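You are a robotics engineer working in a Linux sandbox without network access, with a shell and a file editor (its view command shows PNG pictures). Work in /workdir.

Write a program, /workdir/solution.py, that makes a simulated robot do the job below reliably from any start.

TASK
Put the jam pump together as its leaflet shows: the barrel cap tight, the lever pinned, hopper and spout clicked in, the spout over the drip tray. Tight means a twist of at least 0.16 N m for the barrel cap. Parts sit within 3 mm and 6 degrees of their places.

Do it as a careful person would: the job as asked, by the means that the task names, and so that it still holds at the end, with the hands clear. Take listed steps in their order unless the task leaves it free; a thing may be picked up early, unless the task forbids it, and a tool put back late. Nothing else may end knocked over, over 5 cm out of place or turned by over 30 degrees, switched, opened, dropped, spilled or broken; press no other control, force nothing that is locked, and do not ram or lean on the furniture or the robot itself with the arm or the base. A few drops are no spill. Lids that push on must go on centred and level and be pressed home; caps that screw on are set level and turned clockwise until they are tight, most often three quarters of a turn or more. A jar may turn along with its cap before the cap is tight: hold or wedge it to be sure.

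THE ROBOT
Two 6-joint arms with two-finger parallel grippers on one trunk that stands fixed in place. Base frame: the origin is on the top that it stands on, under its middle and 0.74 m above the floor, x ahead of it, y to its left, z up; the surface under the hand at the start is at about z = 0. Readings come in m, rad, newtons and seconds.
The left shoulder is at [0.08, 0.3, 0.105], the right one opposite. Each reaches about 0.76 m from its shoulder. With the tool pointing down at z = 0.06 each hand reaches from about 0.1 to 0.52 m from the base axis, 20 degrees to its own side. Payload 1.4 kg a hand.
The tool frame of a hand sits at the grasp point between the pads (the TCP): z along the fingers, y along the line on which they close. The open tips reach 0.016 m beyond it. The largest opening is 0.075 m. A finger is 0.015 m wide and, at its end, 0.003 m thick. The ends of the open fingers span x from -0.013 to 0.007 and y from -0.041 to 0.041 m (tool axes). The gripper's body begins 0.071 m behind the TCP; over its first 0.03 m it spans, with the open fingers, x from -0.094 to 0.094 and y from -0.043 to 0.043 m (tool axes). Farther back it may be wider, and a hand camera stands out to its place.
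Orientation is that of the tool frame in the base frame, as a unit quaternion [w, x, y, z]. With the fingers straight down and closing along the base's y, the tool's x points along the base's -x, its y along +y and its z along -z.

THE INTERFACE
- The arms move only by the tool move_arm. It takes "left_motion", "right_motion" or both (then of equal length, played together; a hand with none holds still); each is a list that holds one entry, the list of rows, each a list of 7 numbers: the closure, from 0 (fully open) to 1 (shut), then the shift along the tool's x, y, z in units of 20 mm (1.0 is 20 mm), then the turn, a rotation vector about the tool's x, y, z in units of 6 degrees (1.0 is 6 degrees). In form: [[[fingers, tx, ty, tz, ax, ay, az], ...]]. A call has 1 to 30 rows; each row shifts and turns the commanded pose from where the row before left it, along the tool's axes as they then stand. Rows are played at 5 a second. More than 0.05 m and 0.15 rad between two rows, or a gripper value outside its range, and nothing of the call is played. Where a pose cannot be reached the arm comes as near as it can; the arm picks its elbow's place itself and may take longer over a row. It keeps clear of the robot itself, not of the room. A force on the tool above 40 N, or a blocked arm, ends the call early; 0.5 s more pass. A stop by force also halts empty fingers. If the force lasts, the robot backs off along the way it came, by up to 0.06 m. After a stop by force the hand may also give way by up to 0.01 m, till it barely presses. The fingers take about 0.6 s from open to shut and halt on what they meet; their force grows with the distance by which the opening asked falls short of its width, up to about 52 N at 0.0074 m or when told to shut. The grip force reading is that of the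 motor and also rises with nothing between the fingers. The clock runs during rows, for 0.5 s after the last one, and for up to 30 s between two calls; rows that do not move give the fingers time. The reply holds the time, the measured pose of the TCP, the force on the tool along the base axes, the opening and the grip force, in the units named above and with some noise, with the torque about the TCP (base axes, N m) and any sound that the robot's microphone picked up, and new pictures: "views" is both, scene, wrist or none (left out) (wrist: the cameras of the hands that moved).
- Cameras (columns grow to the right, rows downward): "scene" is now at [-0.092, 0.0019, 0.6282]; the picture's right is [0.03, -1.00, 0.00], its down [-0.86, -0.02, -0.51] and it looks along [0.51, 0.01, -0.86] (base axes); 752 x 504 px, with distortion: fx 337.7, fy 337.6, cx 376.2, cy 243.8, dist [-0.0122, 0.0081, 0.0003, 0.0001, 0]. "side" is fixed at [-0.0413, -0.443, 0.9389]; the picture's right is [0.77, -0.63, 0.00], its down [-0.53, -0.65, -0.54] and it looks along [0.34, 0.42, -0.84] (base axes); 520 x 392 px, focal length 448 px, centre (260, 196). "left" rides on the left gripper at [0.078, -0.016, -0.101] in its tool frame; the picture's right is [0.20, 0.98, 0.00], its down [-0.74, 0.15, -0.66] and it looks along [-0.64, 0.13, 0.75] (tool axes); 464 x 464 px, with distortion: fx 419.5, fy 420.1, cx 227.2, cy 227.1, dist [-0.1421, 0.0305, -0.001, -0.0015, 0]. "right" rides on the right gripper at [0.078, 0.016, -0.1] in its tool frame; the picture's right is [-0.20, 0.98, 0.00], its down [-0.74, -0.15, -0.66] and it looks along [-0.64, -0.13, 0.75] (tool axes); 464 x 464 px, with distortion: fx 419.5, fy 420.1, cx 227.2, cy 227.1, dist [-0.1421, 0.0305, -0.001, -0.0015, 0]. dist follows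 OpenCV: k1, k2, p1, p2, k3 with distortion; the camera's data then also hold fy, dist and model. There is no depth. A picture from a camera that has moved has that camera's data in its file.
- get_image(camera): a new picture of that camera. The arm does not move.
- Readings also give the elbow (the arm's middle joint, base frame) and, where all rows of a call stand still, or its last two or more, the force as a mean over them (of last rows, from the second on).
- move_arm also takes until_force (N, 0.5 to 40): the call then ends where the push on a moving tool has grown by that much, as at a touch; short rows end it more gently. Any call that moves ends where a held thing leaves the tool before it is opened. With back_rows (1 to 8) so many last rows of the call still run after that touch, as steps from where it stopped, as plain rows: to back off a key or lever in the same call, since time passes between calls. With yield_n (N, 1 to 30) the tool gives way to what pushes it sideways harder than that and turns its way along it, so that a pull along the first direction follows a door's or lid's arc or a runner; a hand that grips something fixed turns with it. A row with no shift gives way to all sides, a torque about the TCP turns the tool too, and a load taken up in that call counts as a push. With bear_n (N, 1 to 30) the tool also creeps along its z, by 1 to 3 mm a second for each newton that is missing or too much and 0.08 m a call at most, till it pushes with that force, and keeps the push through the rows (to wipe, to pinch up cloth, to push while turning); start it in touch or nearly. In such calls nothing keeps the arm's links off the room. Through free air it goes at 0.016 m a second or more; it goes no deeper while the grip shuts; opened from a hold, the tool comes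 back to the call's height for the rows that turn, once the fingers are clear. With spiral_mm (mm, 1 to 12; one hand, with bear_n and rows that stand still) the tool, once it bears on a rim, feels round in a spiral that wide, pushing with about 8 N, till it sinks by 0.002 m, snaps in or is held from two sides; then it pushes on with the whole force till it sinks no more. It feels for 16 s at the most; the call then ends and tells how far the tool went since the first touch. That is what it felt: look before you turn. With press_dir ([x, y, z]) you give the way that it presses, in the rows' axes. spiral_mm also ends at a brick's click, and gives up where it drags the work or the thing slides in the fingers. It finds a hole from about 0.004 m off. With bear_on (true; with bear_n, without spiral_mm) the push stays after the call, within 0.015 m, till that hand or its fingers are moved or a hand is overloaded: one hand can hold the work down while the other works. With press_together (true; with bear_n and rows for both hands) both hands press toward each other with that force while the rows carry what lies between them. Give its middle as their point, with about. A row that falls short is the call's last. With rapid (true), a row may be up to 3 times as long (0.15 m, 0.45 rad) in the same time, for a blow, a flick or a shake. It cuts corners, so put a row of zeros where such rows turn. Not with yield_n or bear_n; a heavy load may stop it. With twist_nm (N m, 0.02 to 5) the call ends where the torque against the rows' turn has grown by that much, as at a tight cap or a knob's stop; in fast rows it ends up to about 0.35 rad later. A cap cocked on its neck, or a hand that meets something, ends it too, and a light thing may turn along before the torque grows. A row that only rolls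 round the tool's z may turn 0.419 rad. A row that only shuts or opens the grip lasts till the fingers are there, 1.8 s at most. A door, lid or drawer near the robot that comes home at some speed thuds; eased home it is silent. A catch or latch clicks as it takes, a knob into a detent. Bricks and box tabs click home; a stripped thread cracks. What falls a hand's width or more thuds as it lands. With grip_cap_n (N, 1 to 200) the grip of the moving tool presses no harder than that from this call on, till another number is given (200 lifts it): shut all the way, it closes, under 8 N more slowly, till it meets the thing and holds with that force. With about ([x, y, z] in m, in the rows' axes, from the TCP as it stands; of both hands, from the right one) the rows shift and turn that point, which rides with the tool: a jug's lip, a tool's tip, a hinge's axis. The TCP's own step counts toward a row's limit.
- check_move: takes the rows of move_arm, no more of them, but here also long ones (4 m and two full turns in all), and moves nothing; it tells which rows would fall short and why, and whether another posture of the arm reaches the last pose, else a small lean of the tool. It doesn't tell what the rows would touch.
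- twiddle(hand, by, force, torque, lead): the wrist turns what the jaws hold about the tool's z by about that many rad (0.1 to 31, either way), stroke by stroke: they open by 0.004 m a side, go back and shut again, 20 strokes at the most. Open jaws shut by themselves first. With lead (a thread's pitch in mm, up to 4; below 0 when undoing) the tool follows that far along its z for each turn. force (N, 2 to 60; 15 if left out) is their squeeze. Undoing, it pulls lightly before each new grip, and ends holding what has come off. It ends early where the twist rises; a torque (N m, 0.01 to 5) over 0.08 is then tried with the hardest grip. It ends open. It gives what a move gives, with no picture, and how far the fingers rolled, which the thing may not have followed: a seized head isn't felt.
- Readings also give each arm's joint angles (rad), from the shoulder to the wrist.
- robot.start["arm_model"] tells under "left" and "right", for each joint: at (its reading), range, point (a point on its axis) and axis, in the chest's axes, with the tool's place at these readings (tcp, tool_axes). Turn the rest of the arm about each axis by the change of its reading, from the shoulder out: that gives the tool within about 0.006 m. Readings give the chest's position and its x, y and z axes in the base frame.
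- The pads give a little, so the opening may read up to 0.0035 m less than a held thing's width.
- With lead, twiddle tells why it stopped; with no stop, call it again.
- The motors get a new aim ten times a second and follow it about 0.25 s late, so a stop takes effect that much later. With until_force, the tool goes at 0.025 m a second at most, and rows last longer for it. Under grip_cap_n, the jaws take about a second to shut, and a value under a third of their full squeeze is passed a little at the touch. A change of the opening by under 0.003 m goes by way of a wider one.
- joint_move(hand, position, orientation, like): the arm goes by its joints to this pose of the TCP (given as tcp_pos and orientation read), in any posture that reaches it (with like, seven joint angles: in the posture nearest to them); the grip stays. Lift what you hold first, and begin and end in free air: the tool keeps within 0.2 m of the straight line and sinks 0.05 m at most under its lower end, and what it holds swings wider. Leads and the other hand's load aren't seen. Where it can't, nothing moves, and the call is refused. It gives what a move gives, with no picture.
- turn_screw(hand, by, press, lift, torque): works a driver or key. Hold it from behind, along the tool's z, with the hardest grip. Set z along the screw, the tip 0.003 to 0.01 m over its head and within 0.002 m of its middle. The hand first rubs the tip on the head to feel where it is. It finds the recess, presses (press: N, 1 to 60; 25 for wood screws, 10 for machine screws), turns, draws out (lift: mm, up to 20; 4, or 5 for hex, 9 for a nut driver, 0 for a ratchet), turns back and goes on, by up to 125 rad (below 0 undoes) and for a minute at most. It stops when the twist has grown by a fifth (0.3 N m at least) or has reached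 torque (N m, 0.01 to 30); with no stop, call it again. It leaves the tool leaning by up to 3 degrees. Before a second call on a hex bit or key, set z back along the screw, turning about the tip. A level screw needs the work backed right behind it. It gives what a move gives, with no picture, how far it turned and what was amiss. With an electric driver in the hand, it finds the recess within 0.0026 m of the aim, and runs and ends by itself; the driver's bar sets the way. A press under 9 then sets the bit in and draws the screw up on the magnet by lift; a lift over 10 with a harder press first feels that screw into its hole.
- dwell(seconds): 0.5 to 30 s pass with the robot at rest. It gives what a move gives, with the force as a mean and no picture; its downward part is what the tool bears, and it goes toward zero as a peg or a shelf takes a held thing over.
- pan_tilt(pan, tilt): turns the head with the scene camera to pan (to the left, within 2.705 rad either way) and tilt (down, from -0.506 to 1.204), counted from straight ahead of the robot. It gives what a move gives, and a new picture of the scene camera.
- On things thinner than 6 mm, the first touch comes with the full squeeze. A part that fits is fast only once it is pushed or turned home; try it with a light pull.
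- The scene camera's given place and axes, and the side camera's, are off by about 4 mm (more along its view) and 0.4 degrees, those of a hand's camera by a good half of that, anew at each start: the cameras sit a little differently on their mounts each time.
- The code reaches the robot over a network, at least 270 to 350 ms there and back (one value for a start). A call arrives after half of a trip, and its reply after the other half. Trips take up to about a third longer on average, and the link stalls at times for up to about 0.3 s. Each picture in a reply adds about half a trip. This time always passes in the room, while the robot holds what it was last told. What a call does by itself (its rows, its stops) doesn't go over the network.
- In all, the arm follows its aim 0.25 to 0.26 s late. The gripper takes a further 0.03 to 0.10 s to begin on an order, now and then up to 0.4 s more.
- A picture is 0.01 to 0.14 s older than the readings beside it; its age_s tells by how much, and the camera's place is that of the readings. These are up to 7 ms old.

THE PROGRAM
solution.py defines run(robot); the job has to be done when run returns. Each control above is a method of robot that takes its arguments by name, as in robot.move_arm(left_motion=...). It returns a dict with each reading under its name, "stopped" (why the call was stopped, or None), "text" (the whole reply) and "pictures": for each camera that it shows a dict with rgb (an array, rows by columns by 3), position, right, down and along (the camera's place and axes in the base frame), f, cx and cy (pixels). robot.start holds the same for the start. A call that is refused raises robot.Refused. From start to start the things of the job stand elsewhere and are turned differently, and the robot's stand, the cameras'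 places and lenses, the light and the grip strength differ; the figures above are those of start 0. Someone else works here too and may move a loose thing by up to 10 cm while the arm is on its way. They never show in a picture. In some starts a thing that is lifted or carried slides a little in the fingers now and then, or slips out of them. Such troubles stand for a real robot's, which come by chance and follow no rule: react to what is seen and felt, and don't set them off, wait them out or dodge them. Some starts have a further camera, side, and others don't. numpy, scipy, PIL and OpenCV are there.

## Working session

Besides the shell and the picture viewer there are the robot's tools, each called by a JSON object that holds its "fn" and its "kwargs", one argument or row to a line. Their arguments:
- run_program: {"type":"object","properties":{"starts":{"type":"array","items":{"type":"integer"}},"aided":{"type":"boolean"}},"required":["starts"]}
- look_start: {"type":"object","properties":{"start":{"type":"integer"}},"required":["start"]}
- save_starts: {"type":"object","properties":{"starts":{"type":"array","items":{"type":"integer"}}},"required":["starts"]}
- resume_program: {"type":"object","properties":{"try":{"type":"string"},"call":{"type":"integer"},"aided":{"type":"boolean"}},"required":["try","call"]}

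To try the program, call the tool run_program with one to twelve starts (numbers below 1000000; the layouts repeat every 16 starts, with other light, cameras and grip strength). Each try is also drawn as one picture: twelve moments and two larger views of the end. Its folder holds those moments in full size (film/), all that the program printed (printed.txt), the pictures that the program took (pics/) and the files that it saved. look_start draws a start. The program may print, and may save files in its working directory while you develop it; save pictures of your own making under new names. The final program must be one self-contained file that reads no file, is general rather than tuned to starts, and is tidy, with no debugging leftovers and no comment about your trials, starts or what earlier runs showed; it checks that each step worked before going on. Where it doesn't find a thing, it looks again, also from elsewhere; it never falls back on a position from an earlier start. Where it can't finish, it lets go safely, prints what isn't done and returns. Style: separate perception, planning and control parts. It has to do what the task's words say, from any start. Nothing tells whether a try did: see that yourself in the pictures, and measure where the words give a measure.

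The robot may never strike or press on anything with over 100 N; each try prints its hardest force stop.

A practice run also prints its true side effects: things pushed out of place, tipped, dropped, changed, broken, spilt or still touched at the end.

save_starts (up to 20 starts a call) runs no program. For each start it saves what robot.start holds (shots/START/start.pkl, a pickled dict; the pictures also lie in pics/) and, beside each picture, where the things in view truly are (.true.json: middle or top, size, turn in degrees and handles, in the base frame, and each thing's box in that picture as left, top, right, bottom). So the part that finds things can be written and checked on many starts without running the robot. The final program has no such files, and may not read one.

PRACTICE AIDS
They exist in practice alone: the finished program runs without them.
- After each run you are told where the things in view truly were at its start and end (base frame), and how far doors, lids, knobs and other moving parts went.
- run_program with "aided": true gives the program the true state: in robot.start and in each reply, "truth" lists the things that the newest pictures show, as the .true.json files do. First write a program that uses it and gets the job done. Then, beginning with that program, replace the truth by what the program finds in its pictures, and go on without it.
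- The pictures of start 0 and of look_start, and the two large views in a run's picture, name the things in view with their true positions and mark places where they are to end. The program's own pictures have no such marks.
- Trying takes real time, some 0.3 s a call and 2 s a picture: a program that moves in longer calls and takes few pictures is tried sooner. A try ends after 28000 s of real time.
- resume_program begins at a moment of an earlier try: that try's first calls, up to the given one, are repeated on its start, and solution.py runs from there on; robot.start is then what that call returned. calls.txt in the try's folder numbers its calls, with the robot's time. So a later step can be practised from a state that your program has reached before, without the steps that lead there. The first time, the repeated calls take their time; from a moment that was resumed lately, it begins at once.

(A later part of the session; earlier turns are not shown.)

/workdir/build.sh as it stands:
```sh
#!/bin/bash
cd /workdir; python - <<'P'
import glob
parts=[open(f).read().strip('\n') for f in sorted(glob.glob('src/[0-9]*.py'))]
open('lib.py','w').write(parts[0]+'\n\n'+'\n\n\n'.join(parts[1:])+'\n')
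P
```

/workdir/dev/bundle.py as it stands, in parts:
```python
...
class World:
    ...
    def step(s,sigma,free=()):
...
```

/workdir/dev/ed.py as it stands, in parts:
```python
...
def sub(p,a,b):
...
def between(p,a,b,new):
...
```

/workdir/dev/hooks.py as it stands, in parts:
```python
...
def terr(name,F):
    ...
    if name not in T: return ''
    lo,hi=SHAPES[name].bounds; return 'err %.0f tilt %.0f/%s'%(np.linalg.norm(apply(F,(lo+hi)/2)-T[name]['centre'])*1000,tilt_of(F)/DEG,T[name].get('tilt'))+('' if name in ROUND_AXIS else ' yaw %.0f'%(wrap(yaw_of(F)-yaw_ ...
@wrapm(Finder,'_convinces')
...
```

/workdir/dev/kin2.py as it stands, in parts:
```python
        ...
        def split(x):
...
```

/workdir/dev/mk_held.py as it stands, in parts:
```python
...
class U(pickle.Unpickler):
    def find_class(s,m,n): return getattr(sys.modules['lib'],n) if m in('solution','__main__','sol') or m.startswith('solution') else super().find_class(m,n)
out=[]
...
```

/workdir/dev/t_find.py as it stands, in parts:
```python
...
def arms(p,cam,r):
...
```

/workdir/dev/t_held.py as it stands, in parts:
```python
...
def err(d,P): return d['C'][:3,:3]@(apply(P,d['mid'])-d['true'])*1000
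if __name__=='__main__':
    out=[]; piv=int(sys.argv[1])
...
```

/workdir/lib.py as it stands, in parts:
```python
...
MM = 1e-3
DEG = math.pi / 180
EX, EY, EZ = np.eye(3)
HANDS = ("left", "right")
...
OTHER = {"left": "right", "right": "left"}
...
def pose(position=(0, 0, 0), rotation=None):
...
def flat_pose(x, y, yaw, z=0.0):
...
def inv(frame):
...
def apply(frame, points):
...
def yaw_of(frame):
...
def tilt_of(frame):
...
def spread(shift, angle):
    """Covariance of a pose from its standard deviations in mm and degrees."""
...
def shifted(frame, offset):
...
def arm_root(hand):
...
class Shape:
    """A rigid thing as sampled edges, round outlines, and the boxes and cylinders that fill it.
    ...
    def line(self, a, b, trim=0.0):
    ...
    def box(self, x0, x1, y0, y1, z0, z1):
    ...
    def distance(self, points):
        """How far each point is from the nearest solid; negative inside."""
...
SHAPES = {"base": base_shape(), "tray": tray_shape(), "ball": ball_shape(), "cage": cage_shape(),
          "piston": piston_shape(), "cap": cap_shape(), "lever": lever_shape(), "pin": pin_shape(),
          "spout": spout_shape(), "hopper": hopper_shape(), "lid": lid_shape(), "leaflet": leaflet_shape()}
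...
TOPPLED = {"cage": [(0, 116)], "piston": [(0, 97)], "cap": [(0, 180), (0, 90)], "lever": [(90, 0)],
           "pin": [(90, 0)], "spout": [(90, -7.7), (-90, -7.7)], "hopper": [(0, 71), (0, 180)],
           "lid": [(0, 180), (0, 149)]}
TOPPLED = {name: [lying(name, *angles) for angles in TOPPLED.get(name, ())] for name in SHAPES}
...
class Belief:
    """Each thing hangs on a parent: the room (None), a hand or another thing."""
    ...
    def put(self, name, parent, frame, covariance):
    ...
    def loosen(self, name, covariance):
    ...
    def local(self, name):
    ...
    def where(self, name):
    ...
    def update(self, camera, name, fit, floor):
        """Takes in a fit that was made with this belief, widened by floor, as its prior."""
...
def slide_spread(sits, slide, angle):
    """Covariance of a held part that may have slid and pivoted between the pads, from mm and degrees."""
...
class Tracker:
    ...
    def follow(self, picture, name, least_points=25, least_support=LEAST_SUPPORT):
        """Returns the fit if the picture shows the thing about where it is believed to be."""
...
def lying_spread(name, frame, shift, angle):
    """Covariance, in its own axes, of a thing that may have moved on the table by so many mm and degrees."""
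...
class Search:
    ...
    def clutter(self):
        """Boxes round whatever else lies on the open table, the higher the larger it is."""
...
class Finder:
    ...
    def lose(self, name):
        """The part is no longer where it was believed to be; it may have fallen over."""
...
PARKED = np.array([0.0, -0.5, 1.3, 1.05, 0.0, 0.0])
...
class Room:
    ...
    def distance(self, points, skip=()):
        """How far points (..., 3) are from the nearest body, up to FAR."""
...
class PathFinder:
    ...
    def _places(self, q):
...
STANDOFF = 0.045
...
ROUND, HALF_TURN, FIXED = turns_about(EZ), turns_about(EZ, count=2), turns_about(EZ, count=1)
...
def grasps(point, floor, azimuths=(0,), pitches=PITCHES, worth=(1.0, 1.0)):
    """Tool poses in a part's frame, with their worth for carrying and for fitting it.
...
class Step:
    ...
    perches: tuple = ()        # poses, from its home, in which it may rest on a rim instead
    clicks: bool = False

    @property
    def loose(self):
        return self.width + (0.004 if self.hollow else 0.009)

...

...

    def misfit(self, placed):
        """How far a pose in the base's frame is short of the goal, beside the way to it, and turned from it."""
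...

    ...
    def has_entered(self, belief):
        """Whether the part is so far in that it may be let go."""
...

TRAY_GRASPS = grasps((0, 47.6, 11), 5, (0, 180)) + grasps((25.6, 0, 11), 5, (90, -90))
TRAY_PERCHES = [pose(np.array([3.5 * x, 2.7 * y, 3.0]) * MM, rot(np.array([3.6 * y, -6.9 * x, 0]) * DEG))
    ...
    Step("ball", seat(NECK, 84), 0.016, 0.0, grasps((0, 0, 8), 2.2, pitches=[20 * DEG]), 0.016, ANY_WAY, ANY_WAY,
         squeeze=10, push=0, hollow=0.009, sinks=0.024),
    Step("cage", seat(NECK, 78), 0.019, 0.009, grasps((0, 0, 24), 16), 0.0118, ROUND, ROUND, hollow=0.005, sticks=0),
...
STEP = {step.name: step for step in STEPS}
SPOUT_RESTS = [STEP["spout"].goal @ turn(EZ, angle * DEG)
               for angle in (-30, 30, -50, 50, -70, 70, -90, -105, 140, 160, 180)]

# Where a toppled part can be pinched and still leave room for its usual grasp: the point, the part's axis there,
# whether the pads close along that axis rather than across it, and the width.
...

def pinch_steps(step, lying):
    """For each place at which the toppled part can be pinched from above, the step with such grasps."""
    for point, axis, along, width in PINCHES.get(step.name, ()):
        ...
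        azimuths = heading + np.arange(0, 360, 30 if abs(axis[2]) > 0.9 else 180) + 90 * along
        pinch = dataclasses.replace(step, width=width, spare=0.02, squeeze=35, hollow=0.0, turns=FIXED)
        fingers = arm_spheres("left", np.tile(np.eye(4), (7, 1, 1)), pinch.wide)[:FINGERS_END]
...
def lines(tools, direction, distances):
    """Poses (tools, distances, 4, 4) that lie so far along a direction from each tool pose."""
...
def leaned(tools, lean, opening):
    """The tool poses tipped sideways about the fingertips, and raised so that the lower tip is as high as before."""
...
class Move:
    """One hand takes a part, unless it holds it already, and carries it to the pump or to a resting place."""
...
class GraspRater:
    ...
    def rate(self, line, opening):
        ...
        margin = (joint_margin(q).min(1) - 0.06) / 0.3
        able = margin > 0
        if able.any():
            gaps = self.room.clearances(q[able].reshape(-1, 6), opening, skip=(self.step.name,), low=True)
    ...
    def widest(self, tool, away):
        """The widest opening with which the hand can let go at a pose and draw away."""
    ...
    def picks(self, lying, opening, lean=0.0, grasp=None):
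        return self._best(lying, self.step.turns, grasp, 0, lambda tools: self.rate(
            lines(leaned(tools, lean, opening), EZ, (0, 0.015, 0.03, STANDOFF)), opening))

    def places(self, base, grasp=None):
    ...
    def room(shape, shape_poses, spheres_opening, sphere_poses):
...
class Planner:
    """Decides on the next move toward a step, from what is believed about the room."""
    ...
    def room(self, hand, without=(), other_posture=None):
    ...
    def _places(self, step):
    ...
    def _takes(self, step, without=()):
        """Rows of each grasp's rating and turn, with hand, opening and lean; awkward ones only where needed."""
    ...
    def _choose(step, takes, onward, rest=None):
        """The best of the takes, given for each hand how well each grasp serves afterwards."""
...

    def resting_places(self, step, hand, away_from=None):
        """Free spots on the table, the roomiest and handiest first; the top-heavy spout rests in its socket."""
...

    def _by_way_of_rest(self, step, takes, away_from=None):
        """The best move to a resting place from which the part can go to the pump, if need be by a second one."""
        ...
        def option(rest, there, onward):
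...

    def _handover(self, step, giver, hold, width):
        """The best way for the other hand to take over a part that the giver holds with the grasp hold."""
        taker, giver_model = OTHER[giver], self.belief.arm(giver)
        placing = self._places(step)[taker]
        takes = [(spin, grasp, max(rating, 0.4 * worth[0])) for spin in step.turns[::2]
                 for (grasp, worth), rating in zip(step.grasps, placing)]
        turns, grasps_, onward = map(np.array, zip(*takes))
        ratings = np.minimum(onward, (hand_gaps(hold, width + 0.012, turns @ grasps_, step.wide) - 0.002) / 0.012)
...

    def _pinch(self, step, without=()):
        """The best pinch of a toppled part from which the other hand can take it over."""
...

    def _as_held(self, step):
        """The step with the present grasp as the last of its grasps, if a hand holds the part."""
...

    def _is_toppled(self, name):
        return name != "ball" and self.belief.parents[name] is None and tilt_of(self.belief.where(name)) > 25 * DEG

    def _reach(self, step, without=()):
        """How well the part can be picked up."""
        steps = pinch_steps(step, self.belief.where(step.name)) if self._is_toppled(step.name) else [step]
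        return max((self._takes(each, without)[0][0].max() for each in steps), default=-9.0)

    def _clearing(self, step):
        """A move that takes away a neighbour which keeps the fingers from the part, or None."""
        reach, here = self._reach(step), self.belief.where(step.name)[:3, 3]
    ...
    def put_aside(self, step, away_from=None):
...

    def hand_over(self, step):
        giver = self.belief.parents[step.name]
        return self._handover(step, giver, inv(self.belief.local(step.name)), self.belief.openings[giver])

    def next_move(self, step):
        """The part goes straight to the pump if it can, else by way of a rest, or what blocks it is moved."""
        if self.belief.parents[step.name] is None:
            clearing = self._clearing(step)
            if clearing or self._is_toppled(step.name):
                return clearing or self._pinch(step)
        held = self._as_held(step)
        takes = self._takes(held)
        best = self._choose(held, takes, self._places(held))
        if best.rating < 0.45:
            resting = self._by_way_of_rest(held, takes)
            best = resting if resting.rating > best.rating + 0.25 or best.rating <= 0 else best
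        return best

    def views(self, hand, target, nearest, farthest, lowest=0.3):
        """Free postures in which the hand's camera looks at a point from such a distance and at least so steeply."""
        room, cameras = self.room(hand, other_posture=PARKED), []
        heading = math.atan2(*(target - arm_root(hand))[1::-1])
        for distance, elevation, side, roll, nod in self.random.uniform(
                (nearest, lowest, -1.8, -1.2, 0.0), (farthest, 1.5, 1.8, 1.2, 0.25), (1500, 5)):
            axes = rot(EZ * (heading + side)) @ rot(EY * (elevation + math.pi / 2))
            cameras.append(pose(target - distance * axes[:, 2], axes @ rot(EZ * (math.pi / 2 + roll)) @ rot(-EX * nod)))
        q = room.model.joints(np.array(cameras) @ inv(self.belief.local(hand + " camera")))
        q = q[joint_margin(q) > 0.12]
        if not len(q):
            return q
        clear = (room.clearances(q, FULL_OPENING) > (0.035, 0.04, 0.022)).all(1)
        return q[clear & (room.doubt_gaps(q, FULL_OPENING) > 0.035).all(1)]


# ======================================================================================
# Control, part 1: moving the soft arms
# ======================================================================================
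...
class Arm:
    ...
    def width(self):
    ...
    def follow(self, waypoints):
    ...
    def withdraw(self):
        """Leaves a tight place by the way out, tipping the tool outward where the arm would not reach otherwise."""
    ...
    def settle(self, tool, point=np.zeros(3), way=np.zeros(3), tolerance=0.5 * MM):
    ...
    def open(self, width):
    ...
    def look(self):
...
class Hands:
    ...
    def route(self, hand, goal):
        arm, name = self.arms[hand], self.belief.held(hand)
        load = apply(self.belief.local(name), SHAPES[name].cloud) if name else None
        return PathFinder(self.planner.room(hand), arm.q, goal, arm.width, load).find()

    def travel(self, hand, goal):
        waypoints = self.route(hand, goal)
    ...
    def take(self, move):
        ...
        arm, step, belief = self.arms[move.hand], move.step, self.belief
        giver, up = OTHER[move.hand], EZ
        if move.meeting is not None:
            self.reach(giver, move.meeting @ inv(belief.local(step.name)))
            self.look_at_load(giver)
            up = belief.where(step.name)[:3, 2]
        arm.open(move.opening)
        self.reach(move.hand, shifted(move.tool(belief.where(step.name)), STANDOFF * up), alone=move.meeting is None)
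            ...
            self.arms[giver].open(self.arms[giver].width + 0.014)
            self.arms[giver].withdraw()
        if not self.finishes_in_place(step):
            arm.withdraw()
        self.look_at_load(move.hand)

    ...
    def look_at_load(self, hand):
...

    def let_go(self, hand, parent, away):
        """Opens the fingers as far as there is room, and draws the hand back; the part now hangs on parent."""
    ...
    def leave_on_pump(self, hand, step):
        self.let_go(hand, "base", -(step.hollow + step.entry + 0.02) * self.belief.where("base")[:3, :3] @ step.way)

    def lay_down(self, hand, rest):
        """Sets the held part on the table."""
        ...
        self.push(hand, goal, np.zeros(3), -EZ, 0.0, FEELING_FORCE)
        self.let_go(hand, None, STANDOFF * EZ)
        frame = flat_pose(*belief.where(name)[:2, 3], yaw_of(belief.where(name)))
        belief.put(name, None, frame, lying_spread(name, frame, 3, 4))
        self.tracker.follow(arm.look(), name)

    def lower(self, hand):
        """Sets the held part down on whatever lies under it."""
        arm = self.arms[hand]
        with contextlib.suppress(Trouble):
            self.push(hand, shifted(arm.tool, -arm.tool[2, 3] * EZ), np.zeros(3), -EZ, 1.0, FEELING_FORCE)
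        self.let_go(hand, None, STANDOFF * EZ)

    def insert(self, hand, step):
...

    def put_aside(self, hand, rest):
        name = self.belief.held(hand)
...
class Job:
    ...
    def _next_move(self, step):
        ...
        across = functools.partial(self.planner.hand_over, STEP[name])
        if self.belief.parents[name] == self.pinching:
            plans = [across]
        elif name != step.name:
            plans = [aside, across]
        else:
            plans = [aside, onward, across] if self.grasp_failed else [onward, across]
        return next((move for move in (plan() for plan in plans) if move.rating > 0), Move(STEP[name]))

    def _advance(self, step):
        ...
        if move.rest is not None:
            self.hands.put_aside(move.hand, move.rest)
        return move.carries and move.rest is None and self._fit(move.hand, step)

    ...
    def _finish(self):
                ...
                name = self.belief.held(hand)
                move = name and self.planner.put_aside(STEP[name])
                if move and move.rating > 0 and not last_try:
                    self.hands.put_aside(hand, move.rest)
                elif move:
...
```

```bash
cd /workdir && sed -n 1,112p src/40_room.py; sed -n 95,177p src/20_shapes.py; cat tmp/snap22.log
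```

```text
# ======================================================================================
# Planning, part 1: clearances and paths
# ======================================================================================

FAR = 0.095
TRAVEL_CLEARANCE = np.array([0.022, 0.028, 0.02])  # fingers and load, rest of the arm, the robot itself
PARKED = np.array([0.0, -0.5, 1.3, 1.05, 0.0, 0.0])


def surroundings_shape():
    """What bounds the bench, in the leaflet's frame: the wall behind it and the next bench's board."""
    s = Shape()
    s.box(186, 400, -1500, 1500, 0, 1500)
    add_board(s, 400, 1400)
    return s


def side_wall_shape():
    """The limit of the bench to the right of the pump."""
    s = Shape()
    s.box(-1000, 1000, -900, -585, 0, 1500)
    return s


SURROUNDINGS, SIDE_WALL = surroundings_shape(), side_wall_shape()


def upper_arm_shape(frames):
    s = Shape()
    shoulder, elbow, wrist, hand = (frames[k, :3, 3] / MM for k in (1, 2, 3, 5))
    for a, b, radius in ((shoulder * (1, 1, 0), shoulder + 50 * EZ, 60), (shoulder, elbow, 55), (elbow, wrist, 75),
                         (wrist, hand, 90)):
        s.cylinder(a - 25 * unit(b - a), b + 25 * unit(b - a), radius)
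    return s


class Room:
    """A snapshot of everything that one arm has to keep clear of; in the doubts there may be a missing part."""

    def __init__(self, belief, hand, clutter, doubts, other_posture=None):
        self.hand, self.model, self.doubts, self.bodies = hand, belief.arm(hand), doubts, {}
        other = belief.arm(OTHER[hand]).frames(belief.joints[OTHER[hand]] if other_posture is None else other_posture)
        self.add("other arm", upper_arm_shape(other), pose())
        self.add("other hand", gripper_shape(belief.openings[OTHER[hand]]), other[6])
        self.add("stand", STAND, pose())
        for name in belief.things():
            if belief.parents[name] != hand:
                self.add(name, SHAPES[name], belief.where(name))
        if "leaflet" in self.bodies:
            self.add("surroundings", SURROUNDINGS, belief.where("leaflet"))
        if "base" in self.bodies:
            self.add("side wall", SIDE_WALL, pose(belief.where("base")[:3, 3]))
        for k, (shape, frame) in enumerate(clutter):
            self.add(k, shape, frame)

    def add(self, name, shape, frame):
        corners = apply(frame, list(itertools.product(*np.transpose(shape.bounds))))
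        self.bodies[name] = shape, inv(frame), corners.min(0) - FAR, corners.max(0) + FAR

    def distance(self, points, skip=()):
        """How far points (..., 3) are from the nearest body, up to FAR."""
        flat = points.reshape(-1, 3)
        out, (x, y, z) = np.full(len(flat), FAR), np.ascontiguousarray(flat.T)
        for name, (shape, back, low, high) in self.bodies.items():
            near = np.flatnonzero((z < high[2]) & (y > low[1]) & (y < high[1]) & (x > low[0]) & (x < high[0]))
            if len(near) and name not in skip:
                out[near] = np.minimum(out[near], shape.distance(apply(back, flat[near])))
        return out.reshape(points.shape[:-1])

    def own_clearance(self, q, opening):
        """The gap between the hand and the robot's own body, as the robot reckons it."""
        frames = link_frames(self.hand, q)
        centres = arm_spheres(self.hand, frames, opening)
        hand, lower = centres[:, OUTER_SPHERES], centres[:, FOREARM_END:]
        gaps = np.linalg.norm(hand[:, :, None] - lower[:, None], axis=-1) - SPHERE_RADII[FOREARM_END:]
        to_stand = STAND.distance(centres[:, FINGERS_END:FOREARM_END].reshape(-1, 3)).reshape(len(q), -1)
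        swing = np.c_[np.cos(q[:, 0]), np.sin(SIDE[self.hand] * q[:, 0])]
        wrist_out = ((frames[:, 5, :2, 3] - arm_root(self.hand)[:2]) * swing).sum(1)
        return np.min([(gaps.min(2) - SPHERE_RADII[OUTER_SPHERES]).min(1), wrist_out - 0.025,
                       (to_stand - SPHERE_RADII[FINGERS_END:FOREARM_END]).min(1)], 0)

    def clearances(self, q, opening, load=None, skip=(), low=False):
        """For each posture the gaps left to the fingers and their load, to the rest of the arm, and to the robot.

        load holds points in the tool frame. With low, the fingers may come down to the table and touch what is
        named in skip.
        """
        frames = self.model.frames(q)
        centres = arm_spheres(self.hand, frames, opening)
        tips, radii = centres[:, :FINGERS_END], SPHERE_RADII[:FINGERS_END]
        if load is not None:
            carried = load @ frames[:, 6, :3, :3].swapaxes(1, 2) + frames[:, 6, None, :3, 3]
            tips, radii = np.concatenate([tips, carried], 1), np.r_[radii, np.zeros(len(load))]
        fingers = np.minimum(self.distance(tips, skip), FAR if low else tips[..., 2])
        rest = centres[:, FINGERS_END:-3]
        rest = np.minimum(self.distance(rest, ("stand",)), rest[..., 2]) - SPHERE_RADII[FINGERS_END:-3]
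        return np.c_[(fingers - radii).min(1), rest.min(1), self.own_clearance(q, opening)]

    def doubt_gaps(self, q, opening):
        """For each posture the gap left to each of the doubts."""
        gaps = np.zeros((len(q), len(self.doubts)))
        for k, (shape, frame) in enumerate(self.doubts):
            centres = apply(inv(frame), arm_spheres(self.hand, self.model.frames(q), opening)[:, :FOREARM_END])
            distances = shape.distance(centres.reshape(-1, 3)).reshape(len(q), -1)
            gaps[:, k] = (distances - SPHERE_RADII[:FOREARM_END]).min(1)
        return gaps


def sweep(hand, a, b, step):
    """Postures from a to b, such that no part of the hand moves much more than step between two of them."""
    probes = arm_spheres(hand, link_frames(hand, np.linspace(a, b, 9)), 0.0)[:, OUTER_SPHERES]
    length = np.linalg.norm(np.diff(probes, axis=0), axis=-1).max() * 8
        self.limb((x, y, z0), (x, y, z1), radius)
        for r, z in rims:
            self.circle((x, y, z), r)

    def _limbs(self):
        """One row for each sample of an outline: start, end, both radii and the share of the way."""
        rows = [np.r_[a, b, ra, rb, (k + 0.5) / n] for a, b, ra, rb, n in self.limbs for k in range(n)]
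        return np.array(rows).reshape(-1, 9)

    def _solids(self):
        is_round, frames, halves = (np.array(column) for column in zip(*self.solids))
        return is_round, frames[:, :3, :3], frames[:, None, :3, 3], halves[:, None]

    def cloud(self):
        """Points on the surface, about a centimetre apart."""
        points = np.concatenate([self.edges_from(eye)[0] for eye in (EX, EY, EX + EY, EX - EY)])
        return points[np.unique(np.rint(points / 0.009), axis=0, return_index=True)[1]]

    def bounds(self):
        _, axes, middles, halves = self._solids
        reach = halves @ np.abs(axes).transpose(0, 2, 1)
        return (middles - reach).min((0, 1)), (middles + reach).max((0, 1))

    def distance(self, points):
        """How far each point is from the nearest solid; negative inside."""
        is_round, axes, middles, halves = self._solids
        local = np.abs((points - middles) @ axes)
        local[is_round, :, 0] = np.hypot(local[is_round, :, 0], local[is_round, :, 1])
        local[is_round, :, 1] = 0
        beyond = local - halves
        inside = np.minimum(np.maximum(np.maximum(beyond[..., 0], beyond[..., 1]), beyond[..., 2]), 0)
        outside = np.maximum(beyond, 0)
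        return (np.sqrt(np.einsum("kni,kni->kn", outside, outside)) + inside).min(0)

    def edges_from(self, eye):
        """Edge points and their tangents, with the outlines as they are seen from eye."""
        points, tangents = [self.points], [self.tangents]
        a, b, ra, rb, share = np.split(self._limbs, (3, 6, 7, 8), axis=1)
        length = np.linalg.norm(b - a, axis=1, keepdims=True)
        axis = (b - a) / length
        along = ((eye - a) * axis).sum(1, keepdims=True)
        across = eye - a - axis * along
        reach = np.linalg.norm(across, axis=1, keepdims=True) + 1e-9
        cosine = (ra + (rb - ra) / length * along) / reach
        seen = np.abs(cosine[:, 0]) < 1
        aside = np.sqrt(np.maximum(1 - cosine ** 2, 0)) * np.cross(axis, across)
        for sign in (-1, 1):
            outward = (cosine * across + sign * aside) / reach
            start, run = a + ra * outward, b - a + (rb - ra) * outward
            points.append((start + share * run)[seen])
            tangents.append((run / np.linalg.norm(run, axis=1, keepdims=True))[seen])
        for centre, radius in self.spheres:
            sight = unit(eye - centre)
            angle = np.arange(32) * math.pi / 16
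            outward = np.c_[np.cos(angle), np.sin(angle), 0 * angle] @ rot_between(EZ, sight).T
            lean = radius / np.linalg.norm(eye - centre)
            points.append(centre + radius * (math.sqrt(1 - lean ** 2) * outward + lean * sight))
            tangents.append(np.cross(sight, outward))
        return np.concatenate(points), np.concatenate(tangents)

    def hides(self, points, eye, grow):
        """Which points have one of the solids, grown by that much, between them and the eye."""
        if not self.solids:
            return np.zeros(len(points), bool)
        is_round, axes, middles, halves = (column[:self.opaque] for column in self._solids)
        start, ray = (points - middles) @ axes, (eye - points) @ axes + 1e-10
        halves = np.maximum(halves + grow, 0.1 * MM)
        first, second = (-halves - start) / ray, (halves - start) / ray
        near, far = np.minimum(first, second), np.maximum(first, second)
        enter = np.maximum(np.maximum(near[..., 0], near[..., 1]), np.maximum(near[..., 2], 0))
        leave = np.minimum(np.minimum(far[..., 0], far[..., 1]), np.minimum(far[..., 2], 1))
        (x, y), (dx, dy) = start[is_round].transpose(2, 0, 1)[:2], ray[is_round].transpose(2, 0, 1)[:2]
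        a, b = dx * dx + dy * dy, dx * x + dy * y
        root = np.sqrt(np.maximum(b * b - a * (x * x + y * y - halves[is_round, :, 0] ** 2), 0))
        enter[is_round] = np.maximum(enter[is_round], (-b - root) / a)
        leave[is_round] = np.minimum(leave[is_round], (-b + root) / a)
        return ((enter < leave) & (leave < 1)).any(0)


Trying again: the cap slipped out of the right hand.
Trying again: the hopper slipped out of the left hand.
Trying again: there is no way to move the hopper.
Trying again: there is no way to move the hopper.
Trying again: there is no way to move the hopper.
Trying again: there is no way to move the hopper.
Trying again: there is no way to move the hopper.
Trying again: there is no way to move the hopper.
Trying again: there is no way to move the hopper.
Stopped, because there is no way to move the hopper. Not done: hopper, lid.
022_start100 609 610
```

```bash
cd /workdir && cat dev/scans.py | cut -c1-200 | head -30; cat > dev/t_chain.py <<'E'
"planner coverage for toppled parts: python -m dev.t_chain part[,part] count"
from dev.scans import *
import lib,time,collections
class U(pickle.Unpickler):
    def find_class(s,m,n): return getattr(lib,n) if m in('solution','__main__','sol') or m.startswith('solution') else super().find_class(m,n)
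def job(run,name):
    ck=U(open(f'runs/{run}/ck_{name}.pkl','rb')).load(); J=Job.__new__(Job); J.belief=b=Belief(); vars(b).update(ck[1]); J.planner=Planner(b)
    b.joints={h:PARKED.copy() for h in HANDS}; J.pinching=None; J.grasp_failed=False; J.stalls=0
    for (lo,hi),F in ck[3]: sh=Shape(); sh.box(*np.c_[lo,hi].ravel()*1000); J.planner.clutter.append((sh,F))
    return J
def chain(J,name,most=8):
    b=J.belief; step=STEP[name]; out=[]
    for _ in range(most):
        m=J._next_move(step); n=m.step.name
        if m.rating<=0: return False,out
        out.append('%.2f%s%s%s'%(m.rating,m.hand[0],'' if n==name else '('+n+')','/meet' if m.meeting is not None else '/pinch' if not m.carries else '/rest' if m.rest is not None else ''))
        if b.parents[n]!=m.hand:
            lying=b.where(n); sits=inv(m.grasp)
            if m.meeting is None: J.pinching=None if m.carries else m.hand
            b.put(n,m.hand,sits,spread(1,1)); b.openings[m.hand]=m.step.width
        if m.rest is not None:
            J.pinching=None
            b.put(n,'base',inv(b.where('base'))@m.rest,spread(1,1)) if m.rest[2,3]>.05 and n=='spout' else b.put(n,None,m.rest,spread(1,1))
        elif m.carries and m.meeting is None: return True,out
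    return False,out
def landing(J,name,rest,rng):
    b=J.belief; room=J.planner.room('left',(name,'other arm','other hand')); a=b.where(name)[:2,3]; z=(b.where('base')@STEP[name].goal)[:2,3]
    while True:
        s=rng.uniform()**2; F=flat_pose(*(a+s*(z-a)+rng.normal(0,.02+.07*s,2)),rng.uniform(0,6.3))@rest
        if room.distance(apply(F,SHAPES[name].cloud)).min()>.001: return F
if __name__=='__main__':
  for name in sys.argv[1].split(','):
    R=[r.split('/')[1] for r in sorted(glob.glob(f'runs/02[0-2]_*/ck_{name}.pkl'))]
    rests=TOPPLED[name]+([pose()] if name!='spout' else [])
    for k,rest in enumerate(rests):
        rng=np.random.default_rng(k); res=[]; t=time.time()
        for i in range(int(sys.argv[2])):
            run=R[i*7%len(R)]; J=job(run,name); F=landing(J,name,rest,rng); J.belief.put(name,None,F,spread(1,1)); B=inv(J.belief.where('base'))@F
            ok,out=chain(J,name); res.append((ok,len(out)))
            if (not ok and os.environ.get('V')) or os.environ.get('V')=='2': print('   ',i,run[-3:],'at',(F[:2,3]*1000).round(),'base',(B[:2,3]*1000).round(),'yaw',round(yaw_of(F)/DEG),ok,*out)
        print(name,'tilt %.0f'%(tilt_of(rest)/DEG),'ok %d/%d'%(sum(r[0] for r in res),len(res)),'stuck at first %d'%sum(r==(False,0) for r in res),'moves %.1f'%np.mean([r[1] for r in res if r[0]] or [0]),'%.0fs'%(time.time()-t),flush=True)
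E
sleep 420; cat tmp/snap22.log | grep ^022
```

```text
import sys,glob; sys.path.insert(0,'/workdir')
from dev.data import *
def scans(pat='tmp/rp/*'):
    for f in sorted(glob.glob('/workdir/'+pat+'/scan_*.pkl')):
        d=pickle.load(open(f,'rb')); p=Picture(d['data'],d['cam']); p.blocked=np.unpackbits(d['blocked'])[:p.height*p.width].reshape(p.height,p.width)>0
        d['tag']=f.split('/')[-2][-2:]+':%d'%d['n']; d['p']=p; yield d
def solids(d,but=()):
    return [(STAND,pose())]+[(SHAPES[n],F) for n,F in d['things'].items() if n not in but]+[(SURROUNDINGS,d['things']['leaflet'])]
def search(d,but=()): return Search(d['p'],d['camera'],d['area'],solids(d,but))
def shown(d,but=()):
    S=search(d,but); im=d['p'].rgb.copy(); im[~S.open_table]=im[~S.open_table]//2+(60,0,60)
    return label(np.ascontiguousarray(im),d['tag'])
022_start100 609 610
022_start101 227 228
022_start102 751 752
022_start105 880 881
022_start103 1048 1049
022_start106 715 716
022_start108 604 605
```

```bash
cd /workdir && export OMP_NUM_THREADS=1 OPENBLAS_NUM_THREADS=1; timeout 570 python -m dev.t_chain lever,cage,spout,hopper 14
```

```text
lever tilt 90 ok 13/14 stuck at first 1 moves 3.4 41s
lever tilt 0 ok 13/14 stuck at first 1 moves 1.5 8s
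cage tilt 116 ok 13/14 stuck at first 1 moves 3.2 20s
cage tilt 0 ok 14/14 stuck at first 0 moves 1.2 8s
spout tilt 90 ok 10/14 stuck at first 1 moves 3.7 29s
spout tilt 90 ok 11/14 stuck at first 0 moves 3.4 31s
hopper tilt 71 ok 1/14 stuck at first 13 moves 3.0 4s
hopper tilt 180 ok 0/14 stuck at first 14 moves 0.0 0s
hopper tilt 0 ok 14/14 stuck at first 0 moves 1.0 5s
```

```bash
cd /workdir && cat dev/ed.py && cat > tmp/e.py <<'E'
from dev.ed import *
sub('42_','''    clicks: bool = False

''','''    clicks: bool = False
    from_above: bool = False   # whether the fingers come straight down however it lies, not along its axis

''')
sub('42_','''    def misfit(self, placed):''','''    def approach(self, lying):
        return EZ if self.from_above else lying[:3, 2]

    def misfit(self, placed):''')
sub('42_','''TRAY_GRASPS = grasps((0, 47.6, 11), 5, (0, 180)) + grasps((25.6, 0, 11), 5, (90, -90))''',
'''TRAY_GRASPS = grasps((0, 47.6, 11), 5, (0, 180), worth=(1.0, 0.4)) + grasps((25.6, 0, 11), 5, (90, -90))''')
sub('42_','''squeeze=10, push=0, hollow=0.009, sinks=0.024),''','''squeeze=10, push=0, hollow=0.009, sinks=0.024, from_above=True),''')
between('42_','# Where a toppled part can be pinched','def pinch_steps','''# Where a part can be pinched however it lies: the point, the part's axis there, whether the pads close along that
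# axis rather than across it, and the width.
PINCHES = {"tray": [((0, y, 12), EX, True, 0.0518) for y in (-30, 0, 30)],
           "cage": [((0, 0, 2), EZ, False, 0.0348), ((0, 0, 22), EZ, False, 0.0118)],
           "piston": [((0, 0, 8), EZ, False, 0.0258)] + [((0, 0, z), EZ, False, 0.0099) for z in (30, 68)],
           "cap": [((0, 0, 8), EZ, False, 0.0494)],
           "lever": [((x, 0, 9), EZ, True, 0.0177) for x in (-5, -25, -75)]
           + [((x, 0, 9), EX, False, 0.0176) for x in (-115, -140)] + [((-5, 0, 9), EY, True, 0.0117)],
           "pin": [((0, 24, 9.5), EY, False, 0.0078), ((0, -11, 9.5), EY, False, 0.0205)],
           "spout": [((0, 0, 4), EZ, False, 0.0141), ((-40, 0, 32), EX, False, 0.0069), ((0, 0, 24), EZ, False, 0.022)],
           "hopper": [((0, 0, z), EZ, False, 0.0536) for z in (3, 8)]}


''')
sub('42_','''    """For each place at which the toppled part can be pinched from above, the step with such grasps."""''',
'''    """For each place at which the part can be pinched from above, the step with such grasps."""''')
sub('42_','''squeeze=35, hollow=0.0, turns=FIXED)''','''squeeze=35, hollow=0, turns=FIXED, from_above=True)''')
sub('22_','''"pin": [(90, 0)], "spout": [(90, -7.7), (-90, -7.7)], "hopper": [(0, 71), (0, 180)],
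           "lid": [(0, 180), (0, 149)]}''','''"pin": [(90, 0)], "spout": [(90, -7.7), (-90, -7.7), (75, -7), (-75, -7), (180, 0)],
           "hopper": [(0, 71), (0, 180)]}''')

sub('44_','''        able = margin > 0
''','''        tips = line[:, 0, 2, 3] + 0.016 * line[:, 0, 2, 2] - opening / 2 * np.abs(line[:, 0, 2, 1])
        able = (margin > 0) & (tips > 0)
''')
sub('44_','''            lines(leaned(tools, lean, opening), EZ, (0, 0.015, 0.03, STANDOFF)), opening))''',
'''            lines(leaned(tools, lean, opening), self.step.approach(lying), (0, 0.015, 0.03, STANDOFF)), opening))''')
between('44_','    def resting_places(','    def _by_way_of_rest','''    def _spots(self, step, hand, away_from=None, lies=np.eye(4), yaws=None):
        """Poses in which a part may lie on free spots of the table, the roomiest and handiest first."""
        room, cloud = self.room(hand, (step.name, "other arm", "other hand")), apply(lies, SHAPES[step.name].cloud)
        spots = np.array([(x, y, 0.012) for x in np.arange(0.13, 0.48, 0.02) for y in np.arange(-0.56, 0.57, 0.02)])
        free = room.distance(spots) - min(0.04, np.ptp(cloud[:, :2], axis=0).min() / 2)
        reach = np.array([np.linalg.norm(spots - arm_root(h), axis=1) for h in (hand, OTHER[hand])])
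        score = np.minimum(free, 0.06) - 0.3 * np.abs(reach[0] - 0.32) - 0.1 * np.abs(reach[1] - 0.32)
        if away_from is not None:
            score -= np.linalg.norm(spots - away_from, axis=1) < 0.2
        middle = pose(-(cloud.min(0) + cloud.max(0)) / 2 * (1, 1, 0))
        for _ in range(8):
            x, y, _ = spot = spots[score.argmax()]
            score[np.linalg.norm(spots - spot, axis=1) < 0.06] = -9
            for yaw in np.arange(1 if len(step.turns) > 2 else 12 // len(step.turns)) if yaws is None else yaws:
                frame = flat_pose(x, y, yaw * math.pi / 6) @ middle
                if room.distance(apply(frame, cloud)).min() > 0.022:
                    yield frame @ lies

    def resting_places(self, step, hand, away_from=None):
        """Where a part can wait for another grasp; the top-heavy spout rests in its socket."""
        if step.name == "spout":
            return self.belief.where("base") @ np.array(SPOUT_RESTS)
        return self._spots(step, hand, away_from)

''')
sub('44_','''        placing = self._places(step)[taker]
        takes = [(spin, grasp, max(rating, 0.4 * worth[0])) for spin in step.turns[::2]
                 for (grasp, worth), rating in zip(step.grasps, placing)]
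''','''        takes = [(spin, grasp, rating) for spin in step.turns[::2]
                 for (grasp, _), rating in zip(step.grasps, self._onward(step, taker))]
''')
sub('44_','''    def _handover(self, step, giver, hold, width):
        """The best way for the other hand to take over a part that the giver holds with the grasp hold."""
        taker, giver_model = OTHER[giver], self.belief.arm(giver)
''','''    def _onward(self, step, hand):
        """How well each grasp serves to bring the part to the pump, or else to a resting place."""
        rater = self.rater(hand, step, (step.name,))
        resting = [rater.picks(rest, step.loose)[0] for rest in itertools.islice(self.resting_places(step, hand), 12)]
        return np.max([rater.places(self.belief.where("base"))[0], *0.3 * np.array(resting)], 0)

    def _handover(self, step, giver, hold, width, onward):
        """The best way for the other hand to take over a part that the giver holds with the grasp hold."""
        taker, giver_model = OTHER[giver], self.belief.arm(giver)
''')
sub('44_','''        takes = [(spin, grasp, rating) for spin in step.turns[::2]
                 for (grasp, _), rating in zip(step.grasps, self._onward(step, taker))]
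''','''        takes = [(spin, grasp, rating) for spin in step.turns[::2] for (grasp, _), rating in zip(step.grasps, onward)]
''')
between('44_','    def _pinch(self','    def _as_held','''    def _pinch(self, step):
        """The best pinch of a part from which the other hand can take it over, or else it can be laid elsewhere."""
        options, best = [], Move(step)
        for pinch in pinch_steps(step, self.belief.where(step.name)):
            for ratings, turns, hand, opening, lean in self._takes(pinch)[:3]:
                options += [Move(pinch, ratings[k], hand, turns[k], pinch.grasps[k][0], opening, lean, carries=False)
                            for k in np.argsort(-ratings)[:2] if ratings[k] > 0]
        onward = {hand: self._onward(step, OTHER[hand]) for hand in {move.hand for move in options}}
        for move in sorted(options, key=lambda option: -option.rating)[:14]:
            if move.rating > best.rating + 0.2:
                across = self._handover(step, move.hand, move.grasp, move.step.width, onward[move.hand])
                move.rating = max(min(move.rating, across.rating), 0.1 * move.rating)
                best = max(best, move, key=lambda choice: choice.rating)
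        return best

''')
between('44_','    def _is_toppled','    def _clearing','''    def _reach(self, step, without=()):
        """How well the part can be picked up: with its usual grasps if it stands, else in any way."""
        lying = self.belief.where(step.name)
        pinches = pinch_steps(step, lying) if tilt_of(lying) > 25 * DEG else ()
        return max(self._takes(each, without)[0][0].max() for each in (step, *pinches))

''')
sub('44_','''                    and np.linalg.norm(self.belief.where(other)[:3, 3] - here) < 0.2 and not self._is_toppled(other) \\
''','''                    and np.linalg.norm(self.belief.where(other)[:3, 3] - here) < 0.2 \\
''')
between('44_','    def hand_over(self','    def views(','''    def hand_over(self, step):
        giver = self.belief.parents[step.name]
        return self._handover(step, giver, inv(self.belief.local(step.name)), self.belief.openings[giver],
                              self._onward(step, OTHER[giver]))

    def set_down(self, step):
        """A move that lays the held part on the table in whichever way its grasp allows."""
        hand, hold, best = self.belief.parents[step.name], inv(self.belief.local(step.name)), Move(step)
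        held = dataclasses.replace(step, width=self.belief.openings[hand], hollow=0, turns=FIXED, from_above=True)
        rater = self.rater(hand, held, (step.name,))
        lies = min([pose(), *TOPPLED[step.name]], key=lambda frame: (frame @ hold)[2, 2] + abs((frame @ hold)[2, 1]))
        for rest in self._spots(step, hand, None, lies, self.random.permutation(12)):
            rating = rater.picks(rest, held.wide, grasp=hold)[0][0]
            if rating > best.rating:
                best = Move(held, rating, hand, rest=rest, carries=False)
            if rating > 0.9:
                break
        return best

    def next_move(self, step):
        """The part goes straight to the pump if it can, else by way of a rest, or what blocks it is moved."""
        is_loose = self.belief.parents[step.name] is None
        clearing = is_loose and self._clearing(step)
        if clearing:
            return clearing
        held = self._as_held(step)
        takes = self._takes(held)
        best = self._choose(held, takes, self._places(held))
        if best.rating < 0.45 and takes[0][0].max() > 0:
            resting = self._by_way_of_rest(held, takes)
            best = resting if resting.rating > best.rating + 0.25 or best.rating <= 0 else best
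        if best.rating < 0.1 and is_loose:
            best = max(best, self._pinch(step), key=lambda choice: choice.rating)
        return best

''')
sub('60_','''        giver, up = OTHER[move.hand], EZ
        if move.meeting is not None:
            self.reach(giver, move.meeting @ inv(belief.local(step.name)))
            self.look_at_load(giver)
            up = belief.where(step.name)[:3, 2]
''','''        giver = OTHER[move.hand]
        if move.meeting is not None:
            self.reach(giver, move.meeting @ inv(belief.local(step.name)))
            self.look_at_load(giver)
            belief.loosen(step.name, slide_spread(belief.local(step.name), 2, 7) + spread(0.5, 2))
        up = step.approach(belief.where(step.name))
''')
sub('60_','''            self.arms[giver].withdraw()
        if not self.finishes_in_place(step):''','''            self.arms[giver].withdraw()
        elif not step.has_entered(belief):
            arm.way_out = STANDOFF * EZ
        if not self.finishes_in_place(step):''')
between('60_','    def lay_down(self','    def lower(self','''    def lay_down(self, hand, step, rest):
        """Sets the held part on the table."""
        arm, name, belief = self.arms[hand], step.name, self.belief
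        _, turns = self.planner.rater(hand, step).picks(rest, step.loose, grasp=inv(belief.local(name)))
        rest = rest @ turns[0]
        self.reach(hand, shifted(rest @ inv(belief.local(name)), STANDOFF * EZ))
        self.look_at_load(hand)
        goal, arm.way_out = rest @ inv(belief.local(name)), STANDOFF * EZ
        arm.settle(shifted(goal, 0.006 * EZ), tolerance=1.5 * MM)
        self.push(hand, goal, np.zeros(3), -EZ, 0.0, FEELING_FORCE)
        self.let_go(hand, step, None, STANDOFF * EZ)
        frame = flat_pose(*belief.where(name)[:2, 3], yaw_of(belief.where(name))) if tilt_of(rest) < 0.5 else rest
        belief.put(name, None, frame, lying_spread(name, frame, 3, 4))
        self.tracker.follow(arm.look(), name)

''')
sub('60_','''    def let_go(self, hand, parent, away):''','''    def let_go(self, hand, step, parent, away):''')
sub('60_','''        arm, name = self.arms[hand], self.belief.held(hand)
        tool, stays = arm.tool, inv(self.belief.where(parent)) @ self.belief.where(name)
        arm.way_out = away
        arm.open(max(self.planner.rater(hand, STEP[name]).widest(tool, away), arm.width + 0.003))
        self.belief.put(name, parent, stays, spread(1.5, 2))''','''        arm = self.arms[hand]
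        tool, stays = arm.tool, inv(self.belief.where(parent)) @ self.belief.where(step.name)
        arm.way_out = away
        arm.open(max(self.planner.rater(hand, step).widest(tool, away), arm.width + 0.003))
        self.belief.put(step.name, parent, stays, spread(1.5, 2))''')
sub('60_','''        self.let_go(hand, "base", -(step.hollow + step.entry + 0.02) * self.belief.where("base")[:3, :3] @ step.way)''',
'''        way = self.belief.where("base")[:3, :3] @ step.way
        self.let_go(hand, step, "base", -(step.hollow + step.entry + 0.02) * way)''')
sub('60_','''        self.let_go(hand, None, STANDOFF * EZ)

    def insert''','''        self.let_go(hand, STEP[self.belief.held(hand)], None, STANDOFF * EZ)

    def insert''')
between('60_','    def put_aside(self, hand, rest):','# ======================================================================================\n# Control, part 3','''    def put_aside(self, move):
        if move.step.name == "spout" and move.carries:
            goal = inv(self.belief.where("base")) @ move.rest
            self.insert(move.hand, dataclasses.replace(STEP["spout"], goal=goal, push=FEELING_FORCE))
            self.leave_on_pump(move.hand, STEP["spout"])
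        else:
            self.lay_down(move.hand, move.step, move.rest)


''')
sub('60_','''        if self.belief.parents[name] == self.pinching:
            plans = [across]
        elif name != step.name:
            plans = [aside, across]
        else:
            plans = [aside, onward, across] if self.grasp_failed else [onward, across]
''','''        down = functools.partial(self.planner.set_down, STEP[name])
        if self.belief.parents[name] == self.pinching:
            plans = [down, across] if self.grasp_failed else [across, down]
        elif name != step.name:
            plans = [aside, across, down]
        else:
            plans = [aside, onward, across, down] if self.grasp_failed else [onward, across, down]
''')
sub('60_','''            self.hands.put_aside(move.hand, move.rest)
        return move.carries''','''            self.hands.put_aside(move)
            if not move.carries:
                self.finder.lose(move.step.name)
        return move.carries''')
sub('60_','''                move = name and self.planner.put_aside(STEP[name])
                if move and move.rating > 0 and not last_try:
                    self.hands.put_aside(hand, move.rest)''','''                move = name and self._next_move(None)
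                if move and move.rating > 0 and not last_try:
                    self.hands.put_aside(move)''')
sub('60_','''move = name and self._next_move(None)''','''move = name and self.planner.set_down(STEP[name])''')
E
python tmp/e.py 2>&1 || PYTHONPATH=. python tmp/e.py; ./build.sh; export OMP_NUM_THREADS=1 OPENBLAS_NUM_THREADS=1; (V=1 timeout 560 python -m dev.t_chain spout,hopper 14 > tmp/c1.txt 2>&1 &  V=1 timeout 560 python -m dev.t_chain lever,cage,pin,piston,cap 14 > tmp/c2.txt 2>&1; wait); cat tmp/c1.txt tmp/c2.txt | cut -c1-200
```

```text
import glob
def path(p): return p if p.startswith(('/','dev')) else glob.glob('/workdir/src/'+p+'*')[0]
def sub(p,a,b):
    p=path(p); s=open(p).read(); assert s.count(a)==1,(p,a,s.count(a)); open(p,'w').write(s.replace(a,b))
def between(p,a,b,new):
    p=path(p); s=open(p).read(); i=s.index(a); j=s.index(b,i) if b else len(s); open(p,'w').write(s[:i]+new+s[j:])
spout tilt 90 ok 14/14 stuck at first 0 moves 3.4 45s
spout tilt 90 ok 14/14 stuck at first 0 moves 3.3 55s
spout tilt 75 ok 14/14 stuck at first 0 moves 4.2 78s
spout tilt 75 ok 14/14 stuck at first 0 moves 4.2 49s
spout tilt 180 ok 14/14 stuck at first 0 moves 3.3 57s
    0 t66 at [344. 167.] base [-15. 147.] yaw 6 False
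    8 t80 at [355. 134.] base [ -6. 132.] yaw 24 False
    10 t96 at [352. 179.] base [ -4. 174.] yaw -14 False
    11 t76 at [322. 207.] base [-55. 168.] yaw 16 False
hopper tilt 71 ok 10/14 stuck at first 4 moves 1.0 13s
hopper tilt 180 ok 14/14 stuck at first 0 moves 3.1 59s
hopper tilt 0 ok 14/14 stuck at first 0 moves 1.0 4s
    11 102 at [555. -65.] base [154.   3.] yaw 87 False
lever tilt 90 ok 13/14 stuck at first 1 moves 3.2 70s
lever tilt 0 ok 14/14 stuck at first 0 moves 1.6 8s
    7 103 at [477. -25.] base [115. -44.] yaw -126 False
cage tilt 116 ok 13/14 stuck at first 1 moves 3.4 59s
cage tilt 0 ok 14/14 stuck at first 0 moves 1.2 11s
pin tilt 90 ok 14/14 stuck at first 0 moves 3.5 60s
    3 106 at [534. -71.] base [172. -88.] yaw 14 False
pin tilt 0 ok 13/14 stuck at first 1 moves 1.4 10s
piston tilt 97 ok 14/14 stuck at first 0 moves 3.1 47s
piston tilt 0 ok 14/14 stuck at first 0 moves 1.0 3s
cap tilt 180 ok 14/14 stuck at first 0 moves 3.2 27s
cap tilt 90 ok 14/14 stuck at first 0 moves 3.6 41s
cap tilt 0 ok 14/14 stuck at first 0 moves 1.0 2s
```

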